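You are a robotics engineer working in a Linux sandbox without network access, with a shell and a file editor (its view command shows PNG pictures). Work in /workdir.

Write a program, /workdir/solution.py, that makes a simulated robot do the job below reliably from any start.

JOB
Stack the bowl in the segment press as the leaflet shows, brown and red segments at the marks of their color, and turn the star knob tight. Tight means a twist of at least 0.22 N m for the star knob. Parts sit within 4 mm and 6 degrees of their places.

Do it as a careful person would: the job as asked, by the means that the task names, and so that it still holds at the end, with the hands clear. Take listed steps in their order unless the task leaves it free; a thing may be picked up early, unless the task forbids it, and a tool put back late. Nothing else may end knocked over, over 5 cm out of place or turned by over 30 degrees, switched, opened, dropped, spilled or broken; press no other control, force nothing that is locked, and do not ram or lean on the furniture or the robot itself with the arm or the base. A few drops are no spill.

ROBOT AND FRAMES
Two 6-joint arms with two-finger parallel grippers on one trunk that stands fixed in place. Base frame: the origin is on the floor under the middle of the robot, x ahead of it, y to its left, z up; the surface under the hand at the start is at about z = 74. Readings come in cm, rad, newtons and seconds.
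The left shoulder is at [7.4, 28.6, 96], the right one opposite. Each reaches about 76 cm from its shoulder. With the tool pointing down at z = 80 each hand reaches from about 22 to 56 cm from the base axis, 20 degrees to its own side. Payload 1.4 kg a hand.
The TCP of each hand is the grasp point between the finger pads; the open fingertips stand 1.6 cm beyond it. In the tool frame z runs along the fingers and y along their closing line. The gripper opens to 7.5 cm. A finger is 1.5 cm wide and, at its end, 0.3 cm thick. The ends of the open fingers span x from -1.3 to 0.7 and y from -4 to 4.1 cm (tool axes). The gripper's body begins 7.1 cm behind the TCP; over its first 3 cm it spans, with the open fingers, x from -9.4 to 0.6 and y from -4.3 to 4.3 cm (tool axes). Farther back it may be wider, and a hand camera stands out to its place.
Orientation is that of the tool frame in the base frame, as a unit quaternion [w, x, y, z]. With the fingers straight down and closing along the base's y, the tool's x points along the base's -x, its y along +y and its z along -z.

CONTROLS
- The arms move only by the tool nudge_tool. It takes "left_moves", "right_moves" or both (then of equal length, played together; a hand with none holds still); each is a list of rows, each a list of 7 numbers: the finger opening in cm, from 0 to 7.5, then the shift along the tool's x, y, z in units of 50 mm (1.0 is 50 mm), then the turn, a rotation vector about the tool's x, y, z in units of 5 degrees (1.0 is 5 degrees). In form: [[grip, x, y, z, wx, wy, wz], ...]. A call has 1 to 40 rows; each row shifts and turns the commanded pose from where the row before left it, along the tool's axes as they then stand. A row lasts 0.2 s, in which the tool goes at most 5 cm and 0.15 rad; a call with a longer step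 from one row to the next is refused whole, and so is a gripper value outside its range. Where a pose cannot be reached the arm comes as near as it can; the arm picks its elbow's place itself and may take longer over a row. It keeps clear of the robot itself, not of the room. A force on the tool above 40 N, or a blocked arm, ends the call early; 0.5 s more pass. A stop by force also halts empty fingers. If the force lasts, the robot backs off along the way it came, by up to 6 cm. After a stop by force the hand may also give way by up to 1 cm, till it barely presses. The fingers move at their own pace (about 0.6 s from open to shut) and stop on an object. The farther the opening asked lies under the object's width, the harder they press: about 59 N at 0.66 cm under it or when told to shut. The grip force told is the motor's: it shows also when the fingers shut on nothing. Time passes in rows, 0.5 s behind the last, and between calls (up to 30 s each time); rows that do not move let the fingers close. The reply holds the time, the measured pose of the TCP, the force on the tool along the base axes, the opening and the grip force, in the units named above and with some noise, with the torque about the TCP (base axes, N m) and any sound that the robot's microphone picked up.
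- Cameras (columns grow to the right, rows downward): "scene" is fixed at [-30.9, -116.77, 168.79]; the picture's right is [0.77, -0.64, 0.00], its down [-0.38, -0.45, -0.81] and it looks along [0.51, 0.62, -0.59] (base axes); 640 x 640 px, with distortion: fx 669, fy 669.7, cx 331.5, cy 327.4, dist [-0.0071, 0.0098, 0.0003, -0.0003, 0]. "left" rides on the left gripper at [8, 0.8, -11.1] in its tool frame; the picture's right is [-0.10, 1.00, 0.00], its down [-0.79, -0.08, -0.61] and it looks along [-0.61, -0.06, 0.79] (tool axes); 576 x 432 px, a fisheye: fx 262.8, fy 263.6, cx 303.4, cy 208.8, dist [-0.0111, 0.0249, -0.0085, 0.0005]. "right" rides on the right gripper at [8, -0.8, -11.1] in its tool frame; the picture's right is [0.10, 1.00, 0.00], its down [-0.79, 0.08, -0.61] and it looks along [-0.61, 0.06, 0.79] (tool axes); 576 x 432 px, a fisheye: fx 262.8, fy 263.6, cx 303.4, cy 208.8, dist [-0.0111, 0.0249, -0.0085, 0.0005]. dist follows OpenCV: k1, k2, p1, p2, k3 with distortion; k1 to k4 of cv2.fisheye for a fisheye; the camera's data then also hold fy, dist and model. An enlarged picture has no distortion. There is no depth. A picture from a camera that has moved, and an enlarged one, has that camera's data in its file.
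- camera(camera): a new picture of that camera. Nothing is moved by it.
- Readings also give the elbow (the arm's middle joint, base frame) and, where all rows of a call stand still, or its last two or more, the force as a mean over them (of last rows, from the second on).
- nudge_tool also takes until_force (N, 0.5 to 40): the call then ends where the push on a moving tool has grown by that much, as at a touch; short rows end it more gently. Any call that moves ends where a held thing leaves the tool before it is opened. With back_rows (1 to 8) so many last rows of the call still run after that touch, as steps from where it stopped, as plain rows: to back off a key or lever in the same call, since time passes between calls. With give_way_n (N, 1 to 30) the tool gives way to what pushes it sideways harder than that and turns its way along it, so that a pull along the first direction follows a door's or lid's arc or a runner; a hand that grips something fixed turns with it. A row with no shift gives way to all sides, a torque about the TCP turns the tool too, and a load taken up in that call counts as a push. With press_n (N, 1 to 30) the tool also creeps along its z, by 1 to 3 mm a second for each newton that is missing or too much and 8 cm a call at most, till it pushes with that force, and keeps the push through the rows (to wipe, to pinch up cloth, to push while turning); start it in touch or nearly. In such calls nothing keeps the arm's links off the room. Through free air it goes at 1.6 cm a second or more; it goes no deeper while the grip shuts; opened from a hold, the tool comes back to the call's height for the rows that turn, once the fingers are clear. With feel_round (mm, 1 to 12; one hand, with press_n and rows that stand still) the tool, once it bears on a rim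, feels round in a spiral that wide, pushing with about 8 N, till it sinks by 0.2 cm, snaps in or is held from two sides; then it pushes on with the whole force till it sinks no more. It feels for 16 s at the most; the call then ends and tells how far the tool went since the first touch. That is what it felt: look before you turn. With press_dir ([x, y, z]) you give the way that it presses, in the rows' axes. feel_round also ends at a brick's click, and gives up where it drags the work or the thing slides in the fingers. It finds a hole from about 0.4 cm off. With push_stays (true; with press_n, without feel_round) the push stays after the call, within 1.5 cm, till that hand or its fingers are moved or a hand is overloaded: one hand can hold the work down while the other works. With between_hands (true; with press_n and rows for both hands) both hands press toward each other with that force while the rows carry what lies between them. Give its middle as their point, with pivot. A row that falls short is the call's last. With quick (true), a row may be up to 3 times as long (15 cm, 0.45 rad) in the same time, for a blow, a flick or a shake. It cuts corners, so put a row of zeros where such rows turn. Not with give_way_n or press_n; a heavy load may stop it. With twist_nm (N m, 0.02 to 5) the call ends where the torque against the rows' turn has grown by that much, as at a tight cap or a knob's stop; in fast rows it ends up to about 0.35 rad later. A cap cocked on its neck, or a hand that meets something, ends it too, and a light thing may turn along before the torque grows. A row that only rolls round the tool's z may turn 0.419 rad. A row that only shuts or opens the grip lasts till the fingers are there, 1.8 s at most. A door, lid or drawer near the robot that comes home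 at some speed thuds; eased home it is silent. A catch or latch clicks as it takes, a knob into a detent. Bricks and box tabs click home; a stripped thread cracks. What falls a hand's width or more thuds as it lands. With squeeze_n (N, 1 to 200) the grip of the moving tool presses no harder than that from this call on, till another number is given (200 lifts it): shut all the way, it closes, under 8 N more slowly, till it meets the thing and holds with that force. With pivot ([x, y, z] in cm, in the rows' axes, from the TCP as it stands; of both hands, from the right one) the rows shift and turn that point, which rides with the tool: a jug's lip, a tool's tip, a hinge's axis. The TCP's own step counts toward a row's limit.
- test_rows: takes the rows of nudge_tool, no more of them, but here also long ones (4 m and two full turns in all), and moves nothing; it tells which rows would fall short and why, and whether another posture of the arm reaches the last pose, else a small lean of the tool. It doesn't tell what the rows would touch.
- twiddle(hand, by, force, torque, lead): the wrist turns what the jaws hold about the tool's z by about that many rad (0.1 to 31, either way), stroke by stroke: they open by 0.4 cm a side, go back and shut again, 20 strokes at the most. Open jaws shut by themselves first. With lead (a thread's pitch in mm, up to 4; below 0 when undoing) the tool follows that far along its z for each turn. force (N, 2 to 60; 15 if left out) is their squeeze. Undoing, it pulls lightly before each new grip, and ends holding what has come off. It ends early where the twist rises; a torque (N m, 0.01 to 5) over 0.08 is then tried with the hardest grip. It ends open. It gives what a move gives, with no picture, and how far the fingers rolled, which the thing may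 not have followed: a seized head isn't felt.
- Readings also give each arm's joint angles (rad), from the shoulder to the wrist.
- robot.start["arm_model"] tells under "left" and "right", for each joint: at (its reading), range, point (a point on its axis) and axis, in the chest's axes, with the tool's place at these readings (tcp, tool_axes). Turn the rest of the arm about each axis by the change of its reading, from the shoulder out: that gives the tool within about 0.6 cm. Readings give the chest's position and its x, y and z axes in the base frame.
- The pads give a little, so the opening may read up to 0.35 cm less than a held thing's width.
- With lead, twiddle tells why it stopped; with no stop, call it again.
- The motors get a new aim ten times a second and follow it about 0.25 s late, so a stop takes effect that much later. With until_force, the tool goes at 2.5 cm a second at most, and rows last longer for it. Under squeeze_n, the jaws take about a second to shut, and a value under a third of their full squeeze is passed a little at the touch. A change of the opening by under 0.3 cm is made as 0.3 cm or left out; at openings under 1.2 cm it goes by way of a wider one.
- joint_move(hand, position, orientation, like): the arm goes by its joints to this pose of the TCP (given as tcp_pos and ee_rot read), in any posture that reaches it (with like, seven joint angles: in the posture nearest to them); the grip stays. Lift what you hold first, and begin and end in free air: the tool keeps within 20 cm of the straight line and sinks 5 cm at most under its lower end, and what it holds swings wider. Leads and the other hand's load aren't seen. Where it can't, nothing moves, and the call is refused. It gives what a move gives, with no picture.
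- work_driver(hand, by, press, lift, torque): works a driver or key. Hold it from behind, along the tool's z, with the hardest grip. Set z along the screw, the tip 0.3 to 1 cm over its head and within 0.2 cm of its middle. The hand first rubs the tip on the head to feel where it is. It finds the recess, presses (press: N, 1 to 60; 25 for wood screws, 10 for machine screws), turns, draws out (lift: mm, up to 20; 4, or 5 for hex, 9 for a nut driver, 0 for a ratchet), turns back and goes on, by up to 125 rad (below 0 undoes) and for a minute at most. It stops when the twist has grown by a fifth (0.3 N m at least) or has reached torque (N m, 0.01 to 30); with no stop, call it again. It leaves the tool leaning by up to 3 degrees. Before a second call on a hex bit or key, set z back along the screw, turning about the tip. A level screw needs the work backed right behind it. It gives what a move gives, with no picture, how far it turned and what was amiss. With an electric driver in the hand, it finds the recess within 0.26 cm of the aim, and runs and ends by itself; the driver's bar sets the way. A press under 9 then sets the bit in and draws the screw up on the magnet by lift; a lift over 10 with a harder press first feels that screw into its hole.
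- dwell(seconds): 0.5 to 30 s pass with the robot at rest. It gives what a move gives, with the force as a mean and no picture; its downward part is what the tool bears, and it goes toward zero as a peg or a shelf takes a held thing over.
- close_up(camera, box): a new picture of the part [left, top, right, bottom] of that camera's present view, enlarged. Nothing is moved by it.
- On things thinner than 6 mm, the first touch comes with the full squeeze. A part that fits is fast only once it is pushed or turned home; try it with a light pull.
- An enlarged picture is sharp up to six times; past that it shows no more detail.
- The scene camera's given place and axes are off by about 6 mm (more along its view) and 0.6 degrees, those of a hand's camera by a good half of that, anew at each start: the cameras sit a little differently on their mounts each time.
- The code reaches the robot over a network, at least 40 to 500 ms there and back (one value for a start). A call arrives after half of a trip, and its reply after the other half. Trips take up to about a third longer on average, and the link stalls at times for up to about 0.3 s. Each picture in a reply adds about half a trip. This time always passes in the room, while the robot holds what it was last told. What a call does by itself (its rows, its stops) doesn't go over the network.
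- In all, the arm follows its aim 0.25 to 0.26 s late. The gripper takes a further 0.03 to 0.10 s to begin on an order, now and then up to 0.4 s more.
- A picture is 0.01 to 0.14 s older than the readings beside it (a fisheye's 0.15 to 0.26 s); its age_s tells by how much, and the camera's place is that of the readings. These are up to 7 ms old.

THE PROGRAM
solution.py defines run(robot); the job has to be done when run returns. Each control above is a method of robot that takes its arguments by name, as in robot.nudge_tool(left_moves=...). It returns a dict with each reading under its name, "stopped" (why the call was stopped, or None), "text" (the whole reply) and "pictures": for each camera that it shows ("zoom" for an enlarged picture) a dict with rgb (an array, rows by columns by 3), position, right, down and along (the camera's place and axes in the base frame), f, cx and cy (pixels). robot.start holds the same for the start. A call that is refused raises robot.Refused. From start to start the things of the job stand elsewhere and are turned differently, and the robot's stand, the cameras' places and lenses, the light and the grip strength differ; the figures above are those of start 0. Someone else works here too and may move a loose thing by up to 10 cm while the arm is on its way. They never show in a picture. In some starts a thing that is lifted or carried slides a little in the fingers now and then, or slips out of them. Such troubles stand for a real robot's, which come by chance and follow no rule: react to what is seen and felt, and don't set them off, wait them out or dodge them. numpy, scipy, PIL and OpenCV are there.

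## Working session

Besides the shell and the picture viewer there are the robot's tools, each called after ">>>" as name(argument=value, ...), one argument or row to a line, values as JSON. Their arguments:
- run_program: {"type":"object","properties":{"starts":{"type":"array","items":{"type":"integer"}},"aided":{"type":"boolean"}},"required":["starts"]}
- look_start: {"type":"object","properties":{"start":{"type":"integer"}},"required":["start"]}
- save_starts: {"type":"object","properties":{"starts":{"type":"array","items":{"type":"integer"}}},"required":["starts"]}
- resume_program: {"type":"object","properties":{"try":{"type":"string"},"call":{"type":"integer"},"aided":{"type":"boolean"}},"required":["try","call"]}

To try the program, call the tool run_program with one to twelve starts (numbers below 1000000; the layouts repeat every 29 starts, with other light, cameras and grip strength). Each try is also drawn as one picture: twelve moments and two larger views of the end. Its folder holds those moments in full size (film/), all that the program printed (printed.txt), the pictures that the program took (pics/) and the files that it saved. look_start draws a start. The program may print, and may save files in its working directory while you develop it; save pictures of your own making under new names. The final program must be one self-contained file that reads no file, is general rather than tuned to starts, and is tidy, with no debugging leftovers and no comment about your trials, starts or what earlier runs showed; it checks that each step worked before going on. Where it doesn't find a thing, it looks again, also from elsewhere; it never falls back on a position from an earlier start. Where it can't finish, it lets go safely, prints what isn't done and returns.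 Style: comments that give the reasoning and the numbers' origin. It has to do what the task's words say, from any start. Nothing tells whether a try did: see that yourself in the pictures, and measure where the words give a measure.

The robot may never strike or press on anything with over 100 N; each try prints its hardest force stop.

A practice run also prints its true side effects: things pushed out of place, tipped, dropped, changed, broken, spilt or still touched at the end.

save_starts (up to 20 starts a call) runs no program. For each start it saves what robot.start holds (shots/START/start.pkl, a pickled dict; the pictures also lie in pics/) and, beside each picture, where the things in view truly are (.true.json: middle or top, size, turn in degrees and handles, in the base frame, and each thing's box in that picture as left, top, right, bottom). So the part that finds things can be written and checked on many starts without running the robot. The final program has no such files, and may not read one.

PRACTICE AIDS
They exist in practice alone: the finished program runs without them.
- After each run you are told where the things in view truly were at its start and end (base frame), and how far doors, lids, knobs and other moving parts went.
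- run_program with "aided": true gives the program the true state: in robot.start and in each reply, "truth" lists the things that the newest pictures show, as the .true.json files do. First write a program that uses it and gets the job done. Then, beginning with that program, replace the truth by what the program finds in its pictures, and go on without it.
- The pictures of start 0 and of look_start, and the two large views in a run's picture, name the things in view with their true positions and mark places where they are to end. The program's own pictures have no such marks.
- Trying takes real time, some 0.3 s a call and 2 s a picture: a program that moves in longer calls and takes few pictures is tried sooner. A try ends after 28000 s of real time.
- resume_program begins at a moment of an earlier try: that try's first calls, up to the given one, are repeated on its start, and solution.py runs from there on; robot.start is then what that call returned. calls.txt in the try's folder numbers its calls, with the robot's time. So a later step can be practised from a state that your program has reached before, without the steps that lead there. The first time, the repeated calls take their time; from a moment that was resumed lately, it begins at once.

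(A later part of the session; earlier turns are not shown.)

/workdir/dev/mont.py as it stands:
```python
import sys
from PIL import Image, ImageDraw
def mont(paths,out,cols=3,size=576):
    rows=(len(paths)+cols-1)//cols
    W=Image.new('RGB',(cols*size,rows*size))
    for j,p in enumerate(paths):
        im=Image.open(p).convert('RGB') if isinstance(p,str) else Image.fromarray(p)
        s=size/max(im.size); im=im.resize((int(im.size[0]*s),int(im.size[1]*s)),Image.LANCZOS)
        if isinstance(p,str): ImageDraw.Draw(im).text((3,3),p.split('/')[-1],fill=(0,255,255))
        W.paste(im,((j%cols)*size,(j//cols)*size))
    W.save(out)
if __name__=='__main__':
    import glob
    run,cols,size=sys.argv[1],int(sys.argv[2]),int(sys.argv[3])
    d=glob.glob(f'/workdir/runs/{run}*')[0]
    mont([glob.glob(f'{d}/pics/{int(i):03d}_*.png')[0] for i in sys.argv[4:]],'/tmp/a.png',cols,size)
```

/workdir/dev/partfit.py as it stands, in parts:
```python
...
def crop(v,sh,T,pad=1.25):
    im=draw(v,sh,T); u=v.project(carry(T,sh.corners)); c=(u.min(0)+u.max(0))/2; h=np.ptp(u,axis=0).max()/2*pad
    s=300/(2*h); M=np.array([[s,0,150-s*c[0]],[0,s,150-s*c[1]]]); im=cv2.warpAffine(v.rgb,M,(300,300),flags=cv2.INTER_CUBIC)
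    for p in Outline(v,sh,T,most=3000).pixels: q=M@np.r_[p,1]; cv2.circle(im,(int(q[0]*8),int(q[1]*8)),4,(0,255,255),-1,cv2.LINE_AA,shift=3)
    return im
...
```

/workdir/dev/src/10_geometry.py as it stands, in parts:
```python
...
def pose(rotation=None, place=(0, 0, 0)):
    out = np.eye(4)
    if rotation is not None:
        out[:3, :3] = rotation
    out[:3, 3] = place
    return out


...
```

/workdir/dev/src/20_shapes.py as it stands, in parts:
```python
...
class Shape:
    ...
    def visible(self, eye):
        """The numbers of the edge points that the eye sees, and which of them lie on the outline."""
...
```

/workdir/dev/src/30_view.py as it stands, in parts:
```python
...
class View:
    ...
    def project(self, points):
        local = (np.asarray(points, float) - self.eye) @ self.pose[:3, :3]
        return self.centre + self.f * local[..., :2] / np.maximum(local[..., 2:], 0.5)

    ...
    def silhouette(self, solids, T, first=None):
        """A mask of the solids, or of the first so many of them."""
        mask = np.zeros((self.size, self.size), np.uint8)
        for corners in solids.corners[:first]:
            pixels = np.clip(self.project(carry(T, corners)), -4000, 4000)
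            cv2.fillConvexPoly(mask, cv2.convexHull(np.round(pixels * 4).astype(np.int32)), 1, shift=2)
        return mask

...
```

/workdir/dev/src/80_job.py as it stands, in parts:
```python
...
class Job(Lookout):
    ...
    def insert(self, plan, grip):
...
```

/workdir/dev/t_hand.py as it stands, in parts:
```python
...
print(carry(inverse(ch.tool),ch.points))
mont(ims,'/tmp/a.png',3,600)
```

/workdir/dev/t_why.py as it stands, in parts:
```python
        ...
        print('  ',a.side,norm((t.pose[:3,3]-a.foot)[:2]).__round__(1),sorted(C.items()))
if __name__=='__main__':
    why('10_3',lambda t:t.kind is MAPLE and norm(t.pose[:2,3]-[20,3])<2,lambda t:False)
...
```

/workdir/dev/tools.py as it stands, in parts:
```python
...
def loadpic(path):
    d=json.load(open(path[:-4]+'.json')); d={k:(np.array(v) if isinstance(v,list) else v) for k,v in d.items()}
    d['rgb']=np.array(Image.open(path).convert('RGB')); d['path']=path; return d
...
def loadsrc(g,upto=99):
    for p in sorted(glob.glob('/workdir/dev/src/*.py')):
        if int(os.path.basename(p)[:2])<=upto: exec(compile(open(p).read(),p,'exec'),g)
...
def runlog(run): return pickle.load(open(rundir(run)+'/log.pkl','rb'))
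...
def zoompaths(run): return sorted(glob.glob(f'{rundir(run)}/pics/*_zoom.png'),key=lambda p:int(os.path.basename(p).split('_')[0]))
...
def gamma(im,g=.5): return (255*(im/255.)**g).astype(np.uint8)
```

View /workdir/runs/011_start0/film.png

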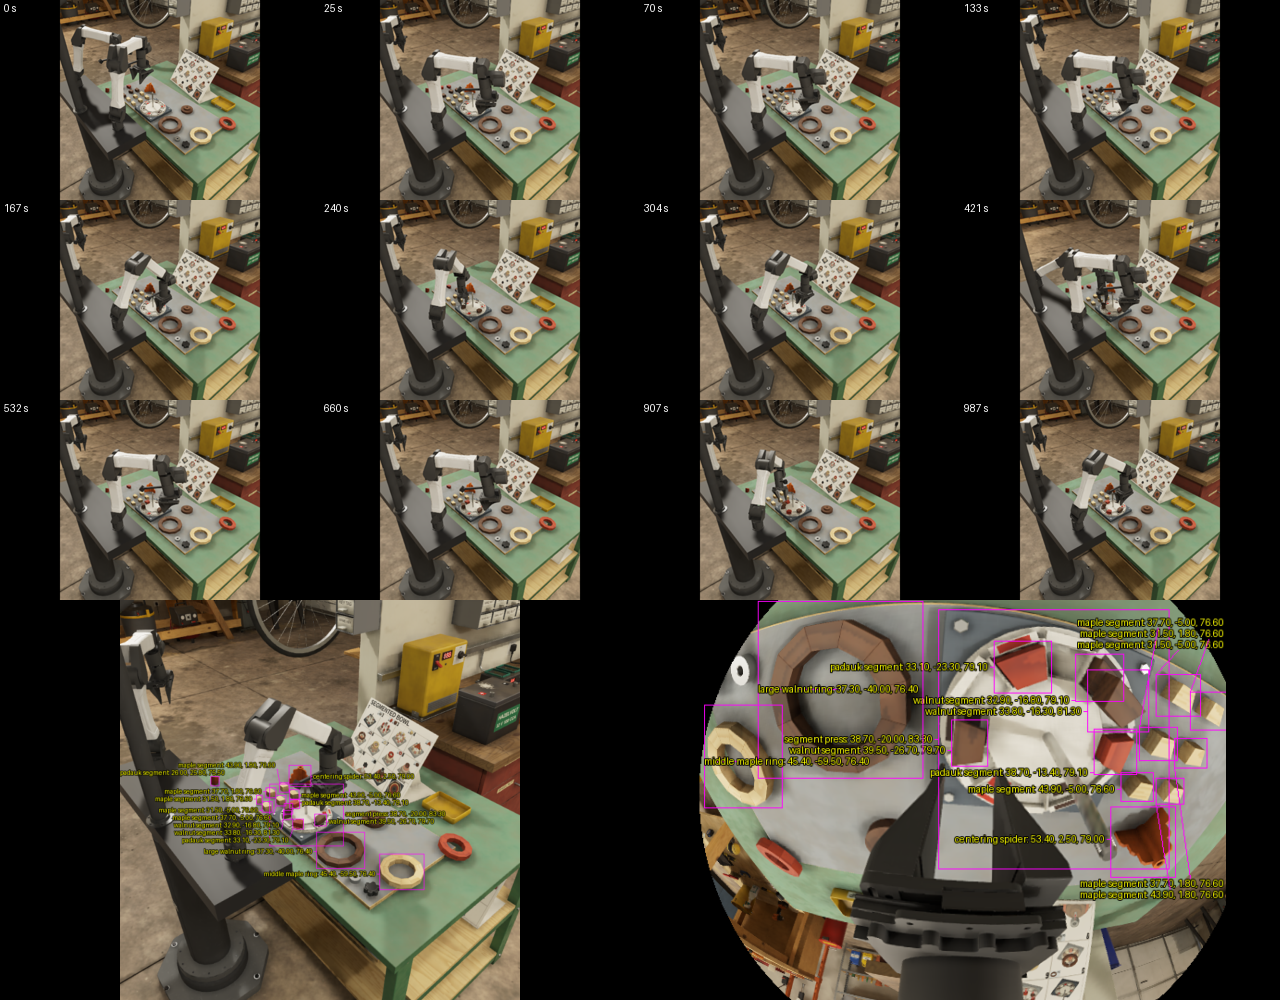

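```bash
cd /workdir/dev; cat src/38_find* src/40_chain*; cat tools.py
```

```text
# ---------------------------------------------------------------------------------------------
# Finding the board and the parts in pictures.
# ---------------------------------------------------------------------------------------------
class Ground:
    """The board of about 86 x 39 cm on the table; its origin is the middle of its top."""

    def __init__(self, views, near):
        """The board is where a frame of the table's green fits round a field without green."""
        cell, corner, self.half = 0.25, np.asarray(near[:2]) - [45, 75], np.array([19.5, 43.0])
        picture, seen = from_above(views, BOARD, corner, (400, 600), cell)
        red_green, green_blue = np.moveaxis(chroma(picture, [1, 1, 1]), -1, 0)
        green = (red_green < -0.07) & (red_green - green_blue < -0.2)
        votes, best = (seen * np.where(green, 1, -0.5)).astype(np.float32), -np.inf
        for yaw in np.arange(-12, 12.1, 0.5) * DEG:
            local = (np.stack(np.mgrid[-130:131, -205:206], -1) * cell) @ turn(Z * yaw)[:2, :2]
            outside = (np.abs(local) - self.half).max(-1)
            scores = cv2.matchTemplate(votes, (np.sign(outside) * (np.abs(outside) < 3)).astype(np.float32),
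                                       cv2.TM_CCORR)
            if scores.max() > best:
                best, index = scores.max(), np.unravel_index(scores.argmax(), scores.shape)
                self.pose = pose(turn(Z * yaw), [*(corner + cell * np.add(index, [130, 205])), BOARD])
        # The table reaches toward the robot as far as most of what is seen before the board is green.
        local = (corner + cell * np.argwhere(seen) - self.pose[:2, 3]) @ self.pose[:2, :2]
        votes = np.where(green[seen], 1, -0.7) * (np.abs(local[:, 1]) < 50)
        front = max(np.arange(-33, -23, 0.25), key=lambda x: votes[local[:, 0] > x].sum() - 3 * x)
        self.field = Solids([prism_corners(rectangle(front, 26, -58, 58), -9, 9)])

    def trim(self, views):
        """Move each edge to where the board's grey ends."""
        edges, offsets = np.zeros((2, 2)), np.arange(-2.5, 2.5, 0.1)
        for axis, side in np.ndindex(2, 2):
            along = np.arange(2 - self.half[1 - axis], self.half[1 - axis] - 2, 0.5)
            local = np.zeros((len(offsets), len(along), 3))
            local[..., axis], local[..., 1 - axis] = (2 * side - 1) * (self.half[axis] + offsets[:, None]), along
            votes = -0.01 * np.sign(offsets)
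            for view in views:
                pixels = view.project(carry(self.pose, local))
                column, row = np.moveaxis(np.clip(pixels, 0, view.size - 1).astype(int), -1, 0)
                grey = view.mask("grey")[row, column] & (view.smooth[row, column, 1] > 0.4 * view.grey[1])
                votes += (view.shows(pixels).all(0) * (grey - 0.3)).sum(1)
            edges[axis, side] = self.half[axis] + offsets[np.cumsum(votes).argmax()] + 0.1
        self.pose, self.half = self.pose @ shift([*(edges[:, 1] - edges[:, 0]) / 2, 0]), edges.mean(1)
        self.corners = np.c_[np.multiply(rectangle(-1, 1, -1, 1), self.half), np.zeros(4)]
        self.solids = Solids([prism_corners(self.corners[:, :2], TABLE - BOARD, 0)])

    def outside(self, points):
        """How far points lie outside the board's outline; negative over it."""
        return (np.abs(carry(inverse(self.pose), points)[..., :2]) - self.half).max(-1)

    def level(self, points):
        return np.where(self.outside(points) < 0, BOARD, TABLE)

    def grey(self, views):
        """The board's colour in these views; most of it is bare."""
        points = carry(self.pose, [[x, y, 0] for x in range(-18, 19) for y in range(-42, 43)])
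        pixels = [(view, view.project(points)) for view in views]
        colours = np.vstack([view.rgb[tuple(p[view.shows(p)].astype(int).T[::-1])] for view, p in pixels]) + 4.0
        hues = chroma(colours, [1, 1, 1])
        return np.median(colours[np.abs(hues - np.median(hues, 0)).max(1) < 0.06], 0)

    def holds(self, points):
        """Whether parts may lie there: on the board or on a strip of the table round it."""
        return self.field.distance(carry(inverse(self.pose), points)) < 0

    def region(self, view, test):
        """The pixels whose point at the board's height passes a test."""
        points = view.on_level(np.stack(np.mgrid[2:view.size:4, 2:view.size:4][::-1], -1), BOARD)
        passed = test(points.reshape(-1, 3)).reshape(points.shape[:2]).astype(np.uint8)
        return cv2.resize(passed, (view.size, view.size), interpolation=cv2.INTER_NEAREST) > 0

    def colour(self, view, colour):
        """Which pixels have a material's colour, and which of them cannot be told from the board's edge.

        Steel and black are greys. They stand out against the table, and against the board by their brightness.
        """
        if colour not in view.maps:
            if colour in HUES:
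                mask = view.mask(colour)
            else:
                value, board = view.smooth.mean(-1), self.region(view, lambda points: self.outside(points) < 0)
                grey, reach = view.mask("grey"), int(5 * view.scale(view.on_level(np.full(2, view.size / 2), BOARD)))
                bare = (grey & board).astype(np.float32) + 1e-3
                for _ in range(2):
                    around = cv2.blur(value * bare, (2 * reach + 1,) * 2) / cv2.blur(bare, (2 * reach + 1,) * 2)
                    bare *= np.where(np.abs(value - around) < 0.15 * around, 1, 0.1)
                if colour == "black":
                    mask = grey & (value < np.where(board, 0.75 * around, 0.7 * view.grey[1]))
                else:
                    mask = np.where(board, (value > 1.12 * around) & (grey | view.mask("green")), grey & (value > 40))
            rim = self.rim(view) if colour in ("maple", "steel") else np.zeros_like(mask)
            view.maps[colour] = mask, rim & ~(mask & (value > 1.12 * around)) if colour == "steel" else rim
        return view.maps[colour]

    def rim(self, view):
        """The pixels of the board's edge, whose plywood looks like maple."""
        mask = np.zeros((view.size, view.size), np.uint8)
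        for a, b in zip(self.corners, np.roll(self.corners, -1, 0)):
            line = carry(self.pose, np.linspace(a, b, 30))
            line = line[(line - view.eye) @ view.pose[:3, 2] > 4]
            facing = np.cross(self.pose[:3, :3] @ (b - a), Z) @ (view.eye - carry(self.pose, a)) > 0
            for piece in zip(line, line[1:]):
                pixels = view.project(np.vstack([piece, piece - Z * (BOARD - TABLE) * facing]))
                hull = cv2.convexHull(np.clip(pixels, -3000, 3000).astype(np.int32))
                cv2.fillConvexPoly(mask, hull, 1)
                cv2.polylines(mask, [hull], True, 1, int(np.clip(0.9 * view.scale(piece[0]), 1, 100)))
        return mask > 0


def in_line(view, point, radius, bodies):
    """The bodies that overlap, as the camera sees them, a ball round a point."""
    ray, out = unit(point - view.eye), []
    for solids, T in bodies:
        middle = carry(T, solids.middle) - view.eye
        if middle @ ray > -solids.radius and norm(np.cross(middle, ray)) < solids.radius + 1.2 * radius:
            out.append((solids, T))
    return out


def covered(view, bodies, grown=0.0):
    """The pixels that show the bodies, or lie within grown cm of them."""
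    mask = np.zeros((view.size, view.size), np.uint8)
    for solids, T in bodies:
        middle = carry(T, solids.middle)
        if (middle - view.eye) @ view.pose[:3, 2] > 0.6 * solids.radius:
            pixels = 2 * int(min(grown * view.scale(middle), 25)) + 1
            mask |= cv2.dilate(view.silhouette(solids, T), np.ones((pixels, pixels)))
    return mask > 0


def band_round(silhouette, pixels):
    return cv2.dilate(silhouette, np.ones((2 * pixels + 3,) * 2)) - cv2.dilate(silhouette, np.ones((3, 3)))


def rate(view, kind, fit, others, ground):
    """Give a fit its score from 0 to 1: its edges match, it has its colour, and that colour ends with it."""
    silhouette = view.silhouette(kind.solids, fit.pose)
    mask, rim = ground.colour(view, kind.colour)
    judged = (view.blind == 0) & ~others & ~rim
    inside = (cv2.erode(silhouette, np.ones((3, 3))) > 0) & judged
    if inside.sum() > 0.3 * silhouette.sum() and fit.count:
        band = (band_round(silhouette, max(2, int(0.4 * view.scale(fit.pose[:3, 3])))) > 0) & judged
        spill = (mask & band).sum() / max(band.sum(), 1)
        # Half of the washer may mirror the table.
        fill = min(1.0, 0.1 + mask[inside].mean() * (1.7 if kind is WASHER else 1))
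        whole = 1 - 0.4 * view.blind[silhouette > 0].mean()
        fit.score = (0.3 + 0.7 * fit.match) * fill * whole * (1 - (0.3 if kind is KNOB else 0.6) * spill)
    return fit


def orientations(kind, leaning, rests=None):
    """Poses on z = 0 in which the part may lie; leaning ones are tipped over an edge."""
    poses = []
    for down in kind.rests[:rests]:
        repeats = kind.folds if abs(down[2]) > 0.99 else 1 + kind.flips * (abs(down[0]) > 0.99)
        yaws = np.arange(0, 360 / repeats, min(15, 120 / repeats) * (1 + leaning)) if repeats else [0]
        poses += [kind.lying(down, yaw * DEG) for yaw in yaws]
    if leaning:
        tilt = np.arctan2(1.5, 1.1 * kind.radius)
        turned = [turn(polar(tilt, way)) @ T[:3, :3] for T in poses for way in POCKETS[::2]]
        poses = [pose(R, Z * kind.drop(R)) for R in turned]
    return poses


def search(view, kind, point, reach, bodies, ground, guesses=None):
    """The best fit of a part within reach of a point, from any rest or from the guessed poses.

    Outlines are compared in a small picture. Parts at the board's edge or on the press may lean.
    """
    small = view.towards(point, kind.radius + reach + 1.2, np.clip(45 / kind.radius, 9, 18))
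    bodies = in_line(view, point, kind.radius + reach, bodies)
    in_front = [(solids, T) for solids, T in bodies if solids is not PRESS.solids]
    others, scale = covered(small, in_front), small.scale(point)
    mask, rim = ground.colour(small, kind.colour)
    colour = np.where((small.blind > 0) | others | rim, 0.4, mask).astype(np.float32)
    uneven = abs(ground.outside(point)) < kind.radius or point[2] > BOARD + kind.half + 1.5

    def best_of(poses, tilt, tries=5):
        ranked = []
        for T in poses:
            silhouette, cut = small.silhouette(kind.solids, T), int(reach * scale)
            template = silhouette - 0.7 * band_round(silhouette, int(0.5 * scale)).astype(np.float32)
            fills = cv2.matchTemplate(colour, template[cut:-cut, cut:-cut], cv2.TM_CCORR) / silhouette.sum()
            shifts = np.subtract(cv2.minMaxLoc(fills)[3], cut) + square_grid(12 if kind is WASHER else 4, 2)
            edges = edge_scores(Outline(small, kind.shape, T, most=90), shifts, 3)
            ranked.append((fills.max() + edges.max(), swung(small, T, shifts[edges.argmax()])))
        fits = []
        for _, T in sorted(ranked, key=lambda entry: -entry[0])[:tries]:
            spread = [1.5, 1.5, 1.0 if uneven else 0.25, tilt, tilt, 0.3]
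            if guesses is None and not uneven:
                T[:3, 3] = small.on_level(small.project(T[:3, 3]), ground.level(point) + kind.drop(T))
            if tilt > 0.1:
                T = fit_edges(small, kind.shape, T, spread, 9, bodies).pose
            fits.append(rate(small, kind, fit_edges(small, kind.shape, T, spread, 6, bodies), others, ground))
        return max(fits, key=lambda fit: fit.score), tilt

    def laid(poses):
        floor = max(ground.level(point), point[2] - kind.half - 1.0) if uneven else ground.level(point)
        return [pose(T[:3, :3], small.on_level(small.centre, floor + T[2, 3])) for T in poses]

    poses = guesses or laid(orientations(kind, False))
    fit, tilt = best_of(poses, 0.015)
    if uneven:
        # A free tilt always fits a little better, so it has to win clearly.
        loose = [best_of(poses, 0.2)]
        if guesses is None and max(fit.score, loose[0][0].score) < 0.85:
            loose.append(best_of(laid(orientations(kind, True)), 0.2, 12))
        fit, tilt = max([(fit, tilt)] + loose, key=lambda entry: entry[0].score - 0.2 * entry[1])
    if fit.count and view.scale(point) > 1.2 * scale:
        spread = [1.5, 1.5, 1.0 if uneven else 0.25, tilt, tilt, 0.3]
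        fine = fit_edges(view, kind.shape, fit.pose, spread, int(2.5 * view.scale(point) / scale), bodies)
        fit.pose, fit.information = fine.pose, fine.information
    return fit


def resting_point(view, pixel, kind, bodies, ground):
    """Where a part's middle is, if it shows at that pixel and rests on the ground or on a body."""
    points = view.on_level(np.tile(pixel, (60, 1)), np.linspace(BOARD + 14, TABLE, 60)[:, None])
    under = points - Z * kind.half
    borne = under[:, 2] <= ground.level(points) + 0.15
    for solids, T in bodies:
        borne |= solids.distance(carry(inverse(T), under)) < -0.05
    return points[borne.argmax()]


def seeds(view, kind, bodies, ground, anywhere):
    """Places in a view where a part may be that the bodies do not explain: (promise, point, reach).

    The press and its marks show many colours, so it is searched only if the part may be anywhere.
    """
    mask, rim = ground.colour(view, kind.colour)
    alike = [other.solids for other in STOCK if other.colour == kind.colour]
    known = [(solids, T) for solids, T in bodies if not anywhere or solids in alike]
    mask = mask & ~rim & ground.region(view, ground.holds) & (view.blind == 0) & ~covered(view, known, 0.5)
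    masks = [mask]
    if kind is WASHER:  # a sharp edge parts it from a patch of light beside it
        masks.append(mask & (np.hypot(*(slope[..., 0] for slope in view.slopes)) < 0.02))
    border = cv2.dilate(np.pad(view.blind[2:-2, 2:-2], 2, constant_values=1), np.ones((5, 5))) > 0
    found = []
    for mask in masks:
        opened = cv2.morphologyEx(mask.astype(np.uint8), cv2.MORPH_OPEN, np.ones((3, 3)))
        _, labels, boxes, _ = cv2.connectedComponentsWithStats(opened)
        for label in 1 + np.flatnonzero(boxes[1:, 4] > 25):
            x, y, width, height, area = boxes[label]
            point = resting_point(view, [x + width / 2, y + height / 2], kind, bodies if anywhere else [], ground)
            scale, cut = view.scale(point), label in labels[border]
            size = max(width, height) / scale / 2
            if size < 2.5 * kind.radius + 3 and area / scale ** 2 > 0.4 * kind.radius ** 2:
                promise = (0.4 if cut else 1) / norm(point - view.eye)
                found.append((promise, point, np.clip(size - 0.7 * kind.radius, 1.6, 5) + 2 * cut))
    return found


def discover(views, kind, bodies, ground, least=0.55, anywhere=False):
    """Fits of all parts of a kind that the views show besides the bodies, the best first."""
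    found, tried = [], []
    for _ in range(3):  # parts that touch form one blob, which gives them up one after the other
        known = list(bodies) + [(kind.solids, fit.pose) for fit in found]
        places = [(*seed, view) for view in views for seed in seeds(view, kind, known, ground, anywhere)]
        before = len(found)
        for _, point, reach, view in sorted(places, key=lambda place: -place[0])[:30]:
            if any(norm(point - fit.pose[:3, 3]) < kind.radius for fit in found[before:]) or \
                    any(view is old and norm(point - spot) < 0.7 for old, spot in tried):
                continue
            tried.append((view, point))
            fit = search(view, kind, point, reach, list(bodies) + [(kind.solids, f.pose) for f in found], ground)
            apart = all(norm(fit.pose[:3, 3] - other.pose[:3, 3]) > max(1.9, 0.8 * kind.radius) for other in found)
            if fit.score > least and apart and ground.holds(fit.pose[None, :3, 3])[0]:
                found.append(fit)
        if len(found) == before:
            break
    return sorted(found, key=lambda fit: -fit.score)
# ---------------------------------------------------------------------------------------------
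# Kinematics of one arm, from robot.start["arm_model"].
# ---------------------------------------------------------------------------------------------
JOINTS = [0, 1, 3, 4, 5, 6]  # the third of the seven readings belongs to no joint


def turns(axis, angles):
    """Rotation matrices about one axis, for many angles."""
    K = np.cross(np.eye(3), axis)
    angles = np.asarray(angles)[..., None, None]
    return np.eye(3) + np.sin(angles) * K + (1 - np.cos(angles)) * (K @ K)


def angle_about(axis, a, b):
    return np.arctan2(np.cross(a, b) @ axis, (a * b).sum(-1) - (a @ axis) * (b @ axis))


def apply(matrices, vectors):
    return np.einsum("...ij,...j->...i", matrices, vectors)


class Chain:
    """Base turn, three parallel pitch joints, wrist yaw and roll."""

    def __init__(self, start, side):
        model = start["arm_model"][side]
        chest = pose(Rotation.from_matrix(np.array(start["chest axes"]).T).as_matrix(), start["chest position"])
        self.at = np.array(model["at"])[JOINTS]
        self.low, self.high = np.array(model["range"])[JOINTS].T
        self.points = carry(chest, np.array(model["point"])[JOINTS])
        self.axes = unit(np.array(model["axis"])[JOINTS]) @ chest[:3, :3].T
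        self.tool = chest @ pose(Rotation.from_matrix(np.array(model["tool_axes"]).T).as_matrix(), model["tcp"])
        self.wrist = self.points[5] + self.axes[5] * ((self.points[4] - self.points[5]) @ self.axes[5])
        # The elbow stays bent by 20 degrees; nearer to straight, small steps would take large turns.
        self.bend = angle_about(self.axes[1], self.points[2] - self.points[1], self.points[3] - self.points[2])
        self.low[2] = self.at[2] - self.bend + 20 * DEG

    def links(self, q):
        """The motion of each link from where the model has it."""
        T, out = np.eye(4), []
        for point, axis, angle in zip(self.points, self.axes, q - self.at):
            R = turn(axis * angle)
            T = T @ pose(R, point - R @ point)
            out.append(T)
        return out

    def forward(self, q):
        return self.links(q)[-1] @ self.tool

    def joint_points(self, q):
        return np.array([carry(T, p) for T, p in zip(self.links(q), self.points)])

    def balls(self, q):
        """The centres of balls of 4.5 cm radius that fill the forearm and the two wrist motors."""
        links, points = self.links(q), self.joint_points(q)
        motor = carry(links[3], self.points[4] + 3.3 * unit(self.points[4] - self.wrist))
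        return np.vstack([np.linspace(points[2], points[3], 6), motor, carry(links[3], self.wrist)])

    def jacobian(self, q):
        links = self.links(q)
        axes = np.array([T[:3, :3] @ a for T, a in zip(links, self.axes)])
        levers = (links[-1] @ self.tool)[:3, 3] - [carry(T, p) for T, p in zip(links, self.points)]
        return np.vstack([np.cross(axes, levers).T, axes.T])

    def backward(self, tools):
        """The joint angles (elbow up) for one or many tool poses; not a number beyond the arm's length."""
        (a1, n, _, _, a5, a6), (p1, p2, p3, p4, _, _) = self.axes, self.points
        motion = np.asarray(tools) @ inverse(self.tool)
        wrist = apply(motion[..., :3, :3], self.wrist) + motion[..., :3, 3]
        t1 = angle_about(a1, self.wrist - p1, wrist - p1)
        undo = turns(a1, -t1)
        rest = undo @ motion[..., :3, :3]
        roll_axis = rest @ a6
        way = np.sign(n @ np.cross(a5, a6))
        t5 = np.arcsin(np.clip(way * roll_axis @ n, -1, 1)) - np.arcsin(way * a6 @ n)
        pitch = angle_about(n, turns(a5, t5) @ a6, roll_axis)
        t6 = angle_about(a6, a5, turns(a5, -t5) @ turns(n, -pitch) @ rest @ a5)
        reach = p1 + apply(undo, wrist - p1) - turns(n, pitch) @ (self.wrist - p4) - p2
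        upper, fore = p3 - p2, p4 - p3
        cosine = ((reach ** 2).sum(-1) - upper @ upper - fore @ fore) / (2 * norm(upper) * norm(fore))
        t3 = np.arccos(np.where(np.abs(cosine) < 1, cosine, np.nan)) - self.bend
        t2 = angle_about(n, upper + turns(n, t3) @ fore, reach)
        q = self.at + np.stack([t1, t2, t3, pitch - t2 - t3, t5, t6], -1)
        middle = (self.low + self.high) / 2
        return middle + wrap(q - middle)

    def leeway(self, q):
        """How far the joints are from the nearest end of a range."""
        return np.nan_to_num(np.minimum(q - self.low, self.high - q).min(-1), nan=-9.0)

    def nearest(self, tool, q, leeway):
        """Joint angles within the ranges that bring the TCP to its place, with the least lean of the tool."""
        weight = np.array([1, 1, 1, 2, 2, 2.0])
        for _ in range(25):
            miss, J = weight * gap(self.forward(q), tool), weight[:, None] * self.jacobian(q)
            pull = J.T @ miss
            J[:, ((q <= self.low + leeway) & (pull < 0)) | ((q >= self.high - leeway) & (pull > 0))] = 0
            step = np.linalg.solve(J.T @ J + 0.5 * np.eye(6), J.T @ miss)
            q = np.clip(q + step * min(1, 0.3 / max(np.abs(step).max(), 1e-9)), self.low + leeway, self.high - leeway)
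            if np.abs(step).max() < 1e-3:
                break
        return q


import glob, json, pickle, sys, os
import numpy as np, cv2
from PIL import Image
np.set_printoptions(suppress=True,linewidth=180,precision=3)
def rundir(n): return sorted(glob.glob(f'/workdir/runs/{int(n):03d}_*'))[0]
def loadpic(path):
    d=json.load(open(path[:-4]+'.json')); d={k:(np.array(v) if isinstance(v,list) else v) for k,v in d.items()}
    d['rgb']=np.array(Image.open(path).convert('RGB')); d['path']=path; return d
def pic(run,n): return loadpic(glob.glob(f'{rundir(run)}/pics/{n:03d}_*.png')[0])
def zooms(run): return [loadpic(p) for p in sorted(glob.glob(f'{rundir(run)}/pics/*_zoom.png'))]
def loadsrc(g,upto=99):
    for p in sorted(glob.glob('/workdir/dev/src/*.py')):
        if int(os.path.basename(p)[:2])<=upto: exec(compile(open(p).read(),p,'exec'),g)
from mont import mont
def truth_of(k):
    out={}
    for f in glob.glob(f'/workdir/shots/{k%29}/pics/*.true.json'):
        for t in json.load(open(f))['things']: out[(t['name'],tuple(t['centre']))]=t
    return list(out.values())
def runlog(run): return pickle.load(open(rundir(run)+'/log.pkl','rb'))
def rundir(n):
    if isinstance(n,str) and '_' in n: a,b=n.split('_'); return f'/workdir/runs/{int(a):03d}_start{b}'
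    return sorted(glob.glob(f'/workdir/runs/{int(n):03d}_*'))[0]
def zoompaths(run): return sorted(glob.glob(f'{rundir(run)}/pics/*_zoom.png'),key=lambda p:int(os.path.basename(p).split('_')[0]))
DATA=['9_7']+[f'10_{k}' for k in (3,8,14,15,17,23,25,28)]
def views_of(run,View,tag=None,side=None):
    z=zoompaths(run); out=[]
    for l in runlog(run):
        if l['what']=='view' and (tag is None or l['tag']==tag) and (side is None or l['side']==side):
            d=loadpic(z[l['zoom']]); v=View(d['rgb'],d['f'],[d['cx'],d['cy']],l['pose'],l.get('grey',np.full(3,140.))); v.log=l; out.append(v)
    return out
def gamma(im,g=.5): return (255*(im/255.)**g).astype(np.uint8)
```

```bash
cd /workdir/dev; cat > /tmp/l.py <<'E'
import sys; sys.path.insert(0,'/workdir/dev')
from tools import *
np.set_printoptions(precision=1)
L=runlog(sys.argv[1]); a,b=float(sys.argv[2]),float(sys.argv[3])
for l in L:
    if l['what']=='play' and a<=l['t']<=b:
        B=l['before']
        print(f"{l['t']:6.1f}",l['side'][0],len(l['aims']),'daim',(l['aim']-B['aim'])*1000,'dread',(l['read']-B['read'])*1000,'lag',(l['aim']-l['read'])*1000,l['stopped'] or '')
E
python3 /tmp/l.py 11_0 160 186;echo; python3 /tmp/l.py 11_0 240 280; sed -n 1,12p ../runs/011_start0/calls.txt | cut -c1-200
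```

```text
 161.0 r 52 daim [-965.  -494.1  850.7 -325.8   15.8  676.2] dread [-972.8 -540.7  827.9 -280.    12.4  642.3] lag [ 14.7  17.4 -13.5 -16.6  15.4  21.6] 
 163.2 r 7 daim [   2.    55.4   93.5 -115.5    0.     0.7] dread [   0.4   53.3   65.1 -114.2    1.7    4.3] lag [ 16.4  19.5  14.9 -17.8  13.7  18. ] 
 164.6 r 3 daim [6.2 0.  3.3 0.  0.  1.7] dread [ 7.5 -0.4  7.6 -7.2  0.2  1.5] lag [ 15.1  19.8  10.6 -10.6  13.5  18.1] 
 166.0 r 3 daim [2.2 0.  0.  0.  0.  0. ] dread [ 0.3 -0.2  1.3 -1.1  0.   0.3] lag [17.  20.1  9.3 -9.6 13.4 17.8] 
 167.4 r 3 daim [1.4 0.  0.  0.  0.  0. ] dread [ 5.8  1.5  1.7 -1.   1.9  1.8] lag [12.6 18.6  7.6 -8.6 11.5 16. ] 
 169.1 r 4 daim [  0.  -49.4   0.    0.   10.5   3.8] dread [ 0.8 -3.1 -2.3  4.1  6.2  0.7] lag [ 11.8 -27.7  10.  -12.7  15.8  19.2] 
 171.7 r 9 daim [-31.8  78.4  16.5 -48.8 -42.3 -38.1] dread [-17.6  12.2  17.  -45.1 -17.2  -9.1] lag [ -2.4  38.5   9.4 -16.5  -9.3  -9.8] 
 173.9 r 7 daim [ 24.6 -78.7 -48.9  89.1  28.   34.4] dread [  8.4  -8.7 -23.7  63.1   5.3   6.2] lag [ 13.8 -31.5 -15.8   9.6  13.3  18.4] 
 175.3 r 3 daim [ 2.7  0.  -6.3  0.   0.   0. ] dread [ 3.7 -0.2 -8.   0.4  2.9 -0.3] lag [ 12.7 -31.3 -14.1   9.1  10.5  18.8] 
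 176.7 r 3 daim [0.  0.  0.  7.4 0.  0. ] dread [ 0.5 -0.2 -1.1  1.3  0.   0.5] lag [ 12.2 -31.1 -13.   15.2  10.4  18.2] 
 178.1 r 3 daim [0.  0.  0.  2.8 0.  0. ] dread [ 0.8 -1.6 -0.1 -0.3  0.2  0.8] lag [ 11.4 -29.5 -13.   18.4  10.2  17.4] 
 179.7 r 4 daim [ 0.  56.   0.   1.6  5.4  0. ] dread [-1.2  3.6  1.5  4.9 -1.1  0.8] lag [ 12.6  22.9 -14.4  15.1  16.7  16.6] 
 181.1 r 3 daim [ 0.   5.  -4.2  0.   0.7  0. ] dread [-0.   2.3  0.4 -0.7 -0.2 -0. ] lag [ 12.6  25.7 -19.   15.8  17.6  16.6] 
 183.3 r 8 daim [ -29.1   24.5   60.  -102.8  -36.6  -35.9] dread [ -9.8  30.3  22.1 -60.7  -3.5  -9.7] lag [ -6.7  19.8  18.9 -26.2 -15.5  -9.5] 
 184.8 r 1 daim [0. 0. 0. 0. 0. 0.] dread [-1.3 -1.1  3.1 -6.2 -1.6  0.7] lag [ -5.3  20.9  15.8 -20.1 -13.9 -10.2] 

 242.0 r 8 daim [   0.  -145.2  -96.   193.     0.     0. ] dread [ -1.4 -96.6 -73.9 172.6   1.9  -1.3] lag [  9.7 -22.  -27.   16.4  14.1  12.9] 
 243.5 r 4 daim [ -45.9  -30.1   85.1 -117.   -79.6  -45.7] dread [-31.3 -34.7  55.1 -86.8 -50.  -25.1] lag [ -5.  -17.5   3.1 -13.7 -15.4  -7.7] 
 245.7 r 7 daim [  24.4  111.3   60.1 -130.3   -5.7   33.2] dread [   4.7   70.1   55.6 -119.8   -5.9    5.8] lag [ 14.7  23.8   7.6 -24.2 -15.2  19.7] 
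 247.0 r 3 daim [ 2.5  3.3  0.  -1.9  0.   0. ] dread [ 0.9  0.2 -0.3  0.1  0.   0.9] lag [ 16.3  26.9   7.9 -26.2 -15.2  18.7] 
 248.4 r 3 daim [ 2.3  2.1  0.  -4.4  0.   2.1] dread [ 0.4  0.1  0.3 -0.4  0.   0.4] lag [ 18.1  29.    7.6 -30.1 -15.3  20.4] 
 249.8 r 3 daim [ 0.   1.7  0.  -4.2 -5.1  0. ] dread [ 0.3  0.2 -0.2  0.1  0.   0.3] lag [ 17.9  30.5   7.9 -34.4 -20.4  20.1] 
 251.2 r 3 daim [ 0.   0.6  0.  -2.3 -3.   0. ] dread [-0.8 -0.7  1.1 -2.4 -2.  -0.7] lag [ 18.7  31.8   6.8 -34.3 -21.5  20.8] 
 252.6 r 3 daim [ 0.  -0.9  0.  -2.3 -3.7  0. ] dread [ 0.3  0.2 -0.2  0.1  0.   0.3] lag [ 18.4  30.7   7.  -36.7 -25.2  20.6] 
 254.4 r 6 daim [  0.9  30.8  24.9 -59.7   0.    0. ] dread [ 2.4  9.4  3.2 -4.6  1.9  4. ] lag [ 16.9  52.1  28.7 -91.8 -27.   16.5] 
 256.0 r 4 daim [  1.8 -83.3 -19.8  55.9   0.  -31.3] dread [ 0.5 -6.1 -1.6  3.7 -0.  -6.7] lag [ 18.3 -25.2  10.6 -39.6 -27.   -8.1] 
 257.4 r 3 daim [ 0.  -4.8  0.   2.8  1.9  0. ] dread [  4.5  -7.5   1.2 -19.9  -7.1  -2.3] lag [ 13.8 -22.4   9.4 -16.9 -18.   -5.9] 
 259.4 r 6 daim [ 0.   0.   0.  50.7 56.  35.5] dread [ 0.7 -1.2  2.5 17.5 21.7  9.9] lag [ 13.1 -21.2   6.9  16.3  16.3  19.8] 
 261.9 r 9 daim [-30.4  87.4  21.3 -93.8 -51.3 -34.8] dread [-12.4   7.2   9.6 -19.2 -12.3  -3.2] lag [ -4.9  59.   18.5 -58.2 -22.6 -11.9] 
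 263.6 r 4 daim [  0.  -31.5 -55.5  90.8   1.4   0.1] dread [ -6.7  -4.1  -2.1  10.  -10.5  -9.1] lag [  1.7  31.6 -34.9  22.5 -10.7  -2.7] 
 264.9 r 3 daim [29.3  0.  -4.7  3.3 41.  30.9] dread [ 15.5   7.  -11.9   9.2  16.5   8.9] lag [ 15.5  24.5 -27.7  16.6  13.8  19.4] 
 266.6 r 4 daim [  0.  -54.2   0.    0.    0.    1.7] dread [-0.4 -7.8 -4.   5.9  0.3  4.1] lag [ 15.9 -21.8 -23.6  10.8  13.5  17. ] 
 269.4 r 10 daim [-31.3  85.5  60.3 -94.9 -34.2 -27.6] dread [ -5.1   6.3   8.1 -32.5  -1.5  -0.6] lag [-10.3  57.4  28.6 -51.6 -19.2 -10.1] 
 271.0 r 4 daim [ 4.2  0.   0.  93.8  2.5  2.1] dread [-0.2 -1.   1.3  7.7 -2.3 -1.9] lag [ -5.9  58.4  27.4  34.5 -14.4  -6. ] 
 272.4 r 3 daim [ 0.  0.  0. 11.  0. -1.] dread [-0.   2.  -2.6  4.5 -0.2 -1. ] lag [ -5.9  56.4  30.   41.  -14.2  -6. ] 
 273.8 r 3 daim [0.  0.  0.  4.6 0.  0. ] dread [-0.5 -1.   1.5 -0.5 -0.  -0.5] lag [ -5.4  57.4  28.4  46.1 -14.2  -5.5] 
 275.2 r 3 daim [ 0.   0.   0.  -1.9  0.   0. ] dread [ 0.4 -1.2  1.9 -0.6  0.   0.4] lag [ -5.8  58.6  26.5  44.8 -14.2  -5.9] 
 276.6 r 3 daim [ 0.   0.   0.  -1.5  0.   0. ] dread [-1.1  1.1 -1.6  2.4 -2.1 -1.1] lag [ -4.7  57.6  28.1  40.9 -12.1  -4.8] 
 277.9 r 3 daim [ 0.   0.   0.   2.2 -4.1 -4.2] dread [ 0.4  0.3  0.3  1.5 -0.3 -8.5] lag [ -5.1  57.2  27.8  41.7 -15.9  -0.5] 
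1 0.8 s joint_move
2 1.6 s joint_move
3 2.8 s nudge_tool
4 6.8 s nudge_tool
5 9.4 s nudge_tool
6 9.5 s close_up
7 12.9 s nudge_tool
8 12.9 s close_up
9 13.1 s close_up
10 15.7 s nudge_tool
11 15.9 s close_up
12 16.1 s close_up
```

```bash
cd /workdir/dev; cat > show.py <<'E'
"""python3 show.py RUN cols size [raw] [crop=x0,y0,x1,y1] z1 z2 .. -> /tmp/a.png with the logged fits drawn"""
import sys; sys.path.insert(0,'/workdir/dev')
from tools import *
G={}; loadsrc(G)
KINDS={k.name:k for k in G['STOCK']}
def getview(run,n,L=None,z=None):
    L=L or runlog(run); z=z or zoompaths(run); l=[l for l in L if l['what']=='view' and l['zoom']==n][0]
    d=loadpic(z[n]); v=G['View'](d['rgb'],d['f'],[d['cx'],d['cy']],l['pose'],l['grey']); v.log=l
    v.blind=cv2.dilate(v.silhouette(G['hand'](l['opening'],l['side']),l['tool'],9),np.ones((7,7)))
    return v
def overlay(v,items,k=2,g=.7):
    im=cv2.resize(gamma(v.rgb,g),None,fx=k,fy=k,interpolation=cv2.INTER_CUBIC)
    for shape,T,col in items:
        idx,_=shape.visible(G['carry'](G['inverse'](T),v.eye))
        for p in v.project(G['carry'](T,shape.points[idx])):
            cv2.circle(im,tuple(np.clip(((p+.5)*k-.5)*4,-1e5,1e5).round().astype(int).tolist()),2*k,col,-1,cv2.LINE_AA,2)
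    return im
def sheet(ims,cols,size,out='/tmp/a.png'):
    ims=[cv2.resize(i,(size,int(size*i.shape[0]/i.shape[1])),interpolation=cv2.INTER_AREA) for i in ims]
    h=max(i.shape[0] for i in ims); ims=[np.pad(i,((0,h-i.shape[0]),(0,0),(0,0))) for i in ims]
    ims+=[np.zeros_like(ims[0])]*(-len(ims)%cols)
    Image.fromarray(np.vstack([np.hstack(ims[i:i+cols]) for i in range(0,len(ims),cols)])).save(out)
if __name__=='__main__':
    run,cols,size=sys.argv[1],int(sys.argv[2]),int(sys.argv[3]); L=runlog(run); z=zoompaths(run); ims=[]; raw=False; crop=None
    for a in sys.argv[4:]:
        if a in('raw','fit'): raw=a=='raw'; continue
        if a.startswith('crop='): crop=[int(x) for x in a[5:].split(',')] if a[5:] else None; continue
        n=int(a); v=getview(run,n,L,z)
        items=[] if raw else [((G['PRESS'] if f['kind']=='press' else KINDS[f['kind']].shape),v.pose@f['pose'],{'press':(0,255,255),'held':(255,0,255)}.get(f['tag'],(0,255,0))) for f in L if f['what']=='fit' and f['zoom']==n and f['pose'] is not None]
        k=2 if not crop else 3
        im=overlay(v,items,k)
        if crop: im=np.ascontiguousarray(im[crop[1]*k:crop[3]*k,crop[0]*k:crop[2]*k])
        cv2.putText(im,a,(8,40),0,1.3,(255,255,0),3); ims.append(im)
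    sheet(ims,cols,size)
E
python3 show.py 11_0 2 640 22 23 29 37
```

```text
(no output)
```

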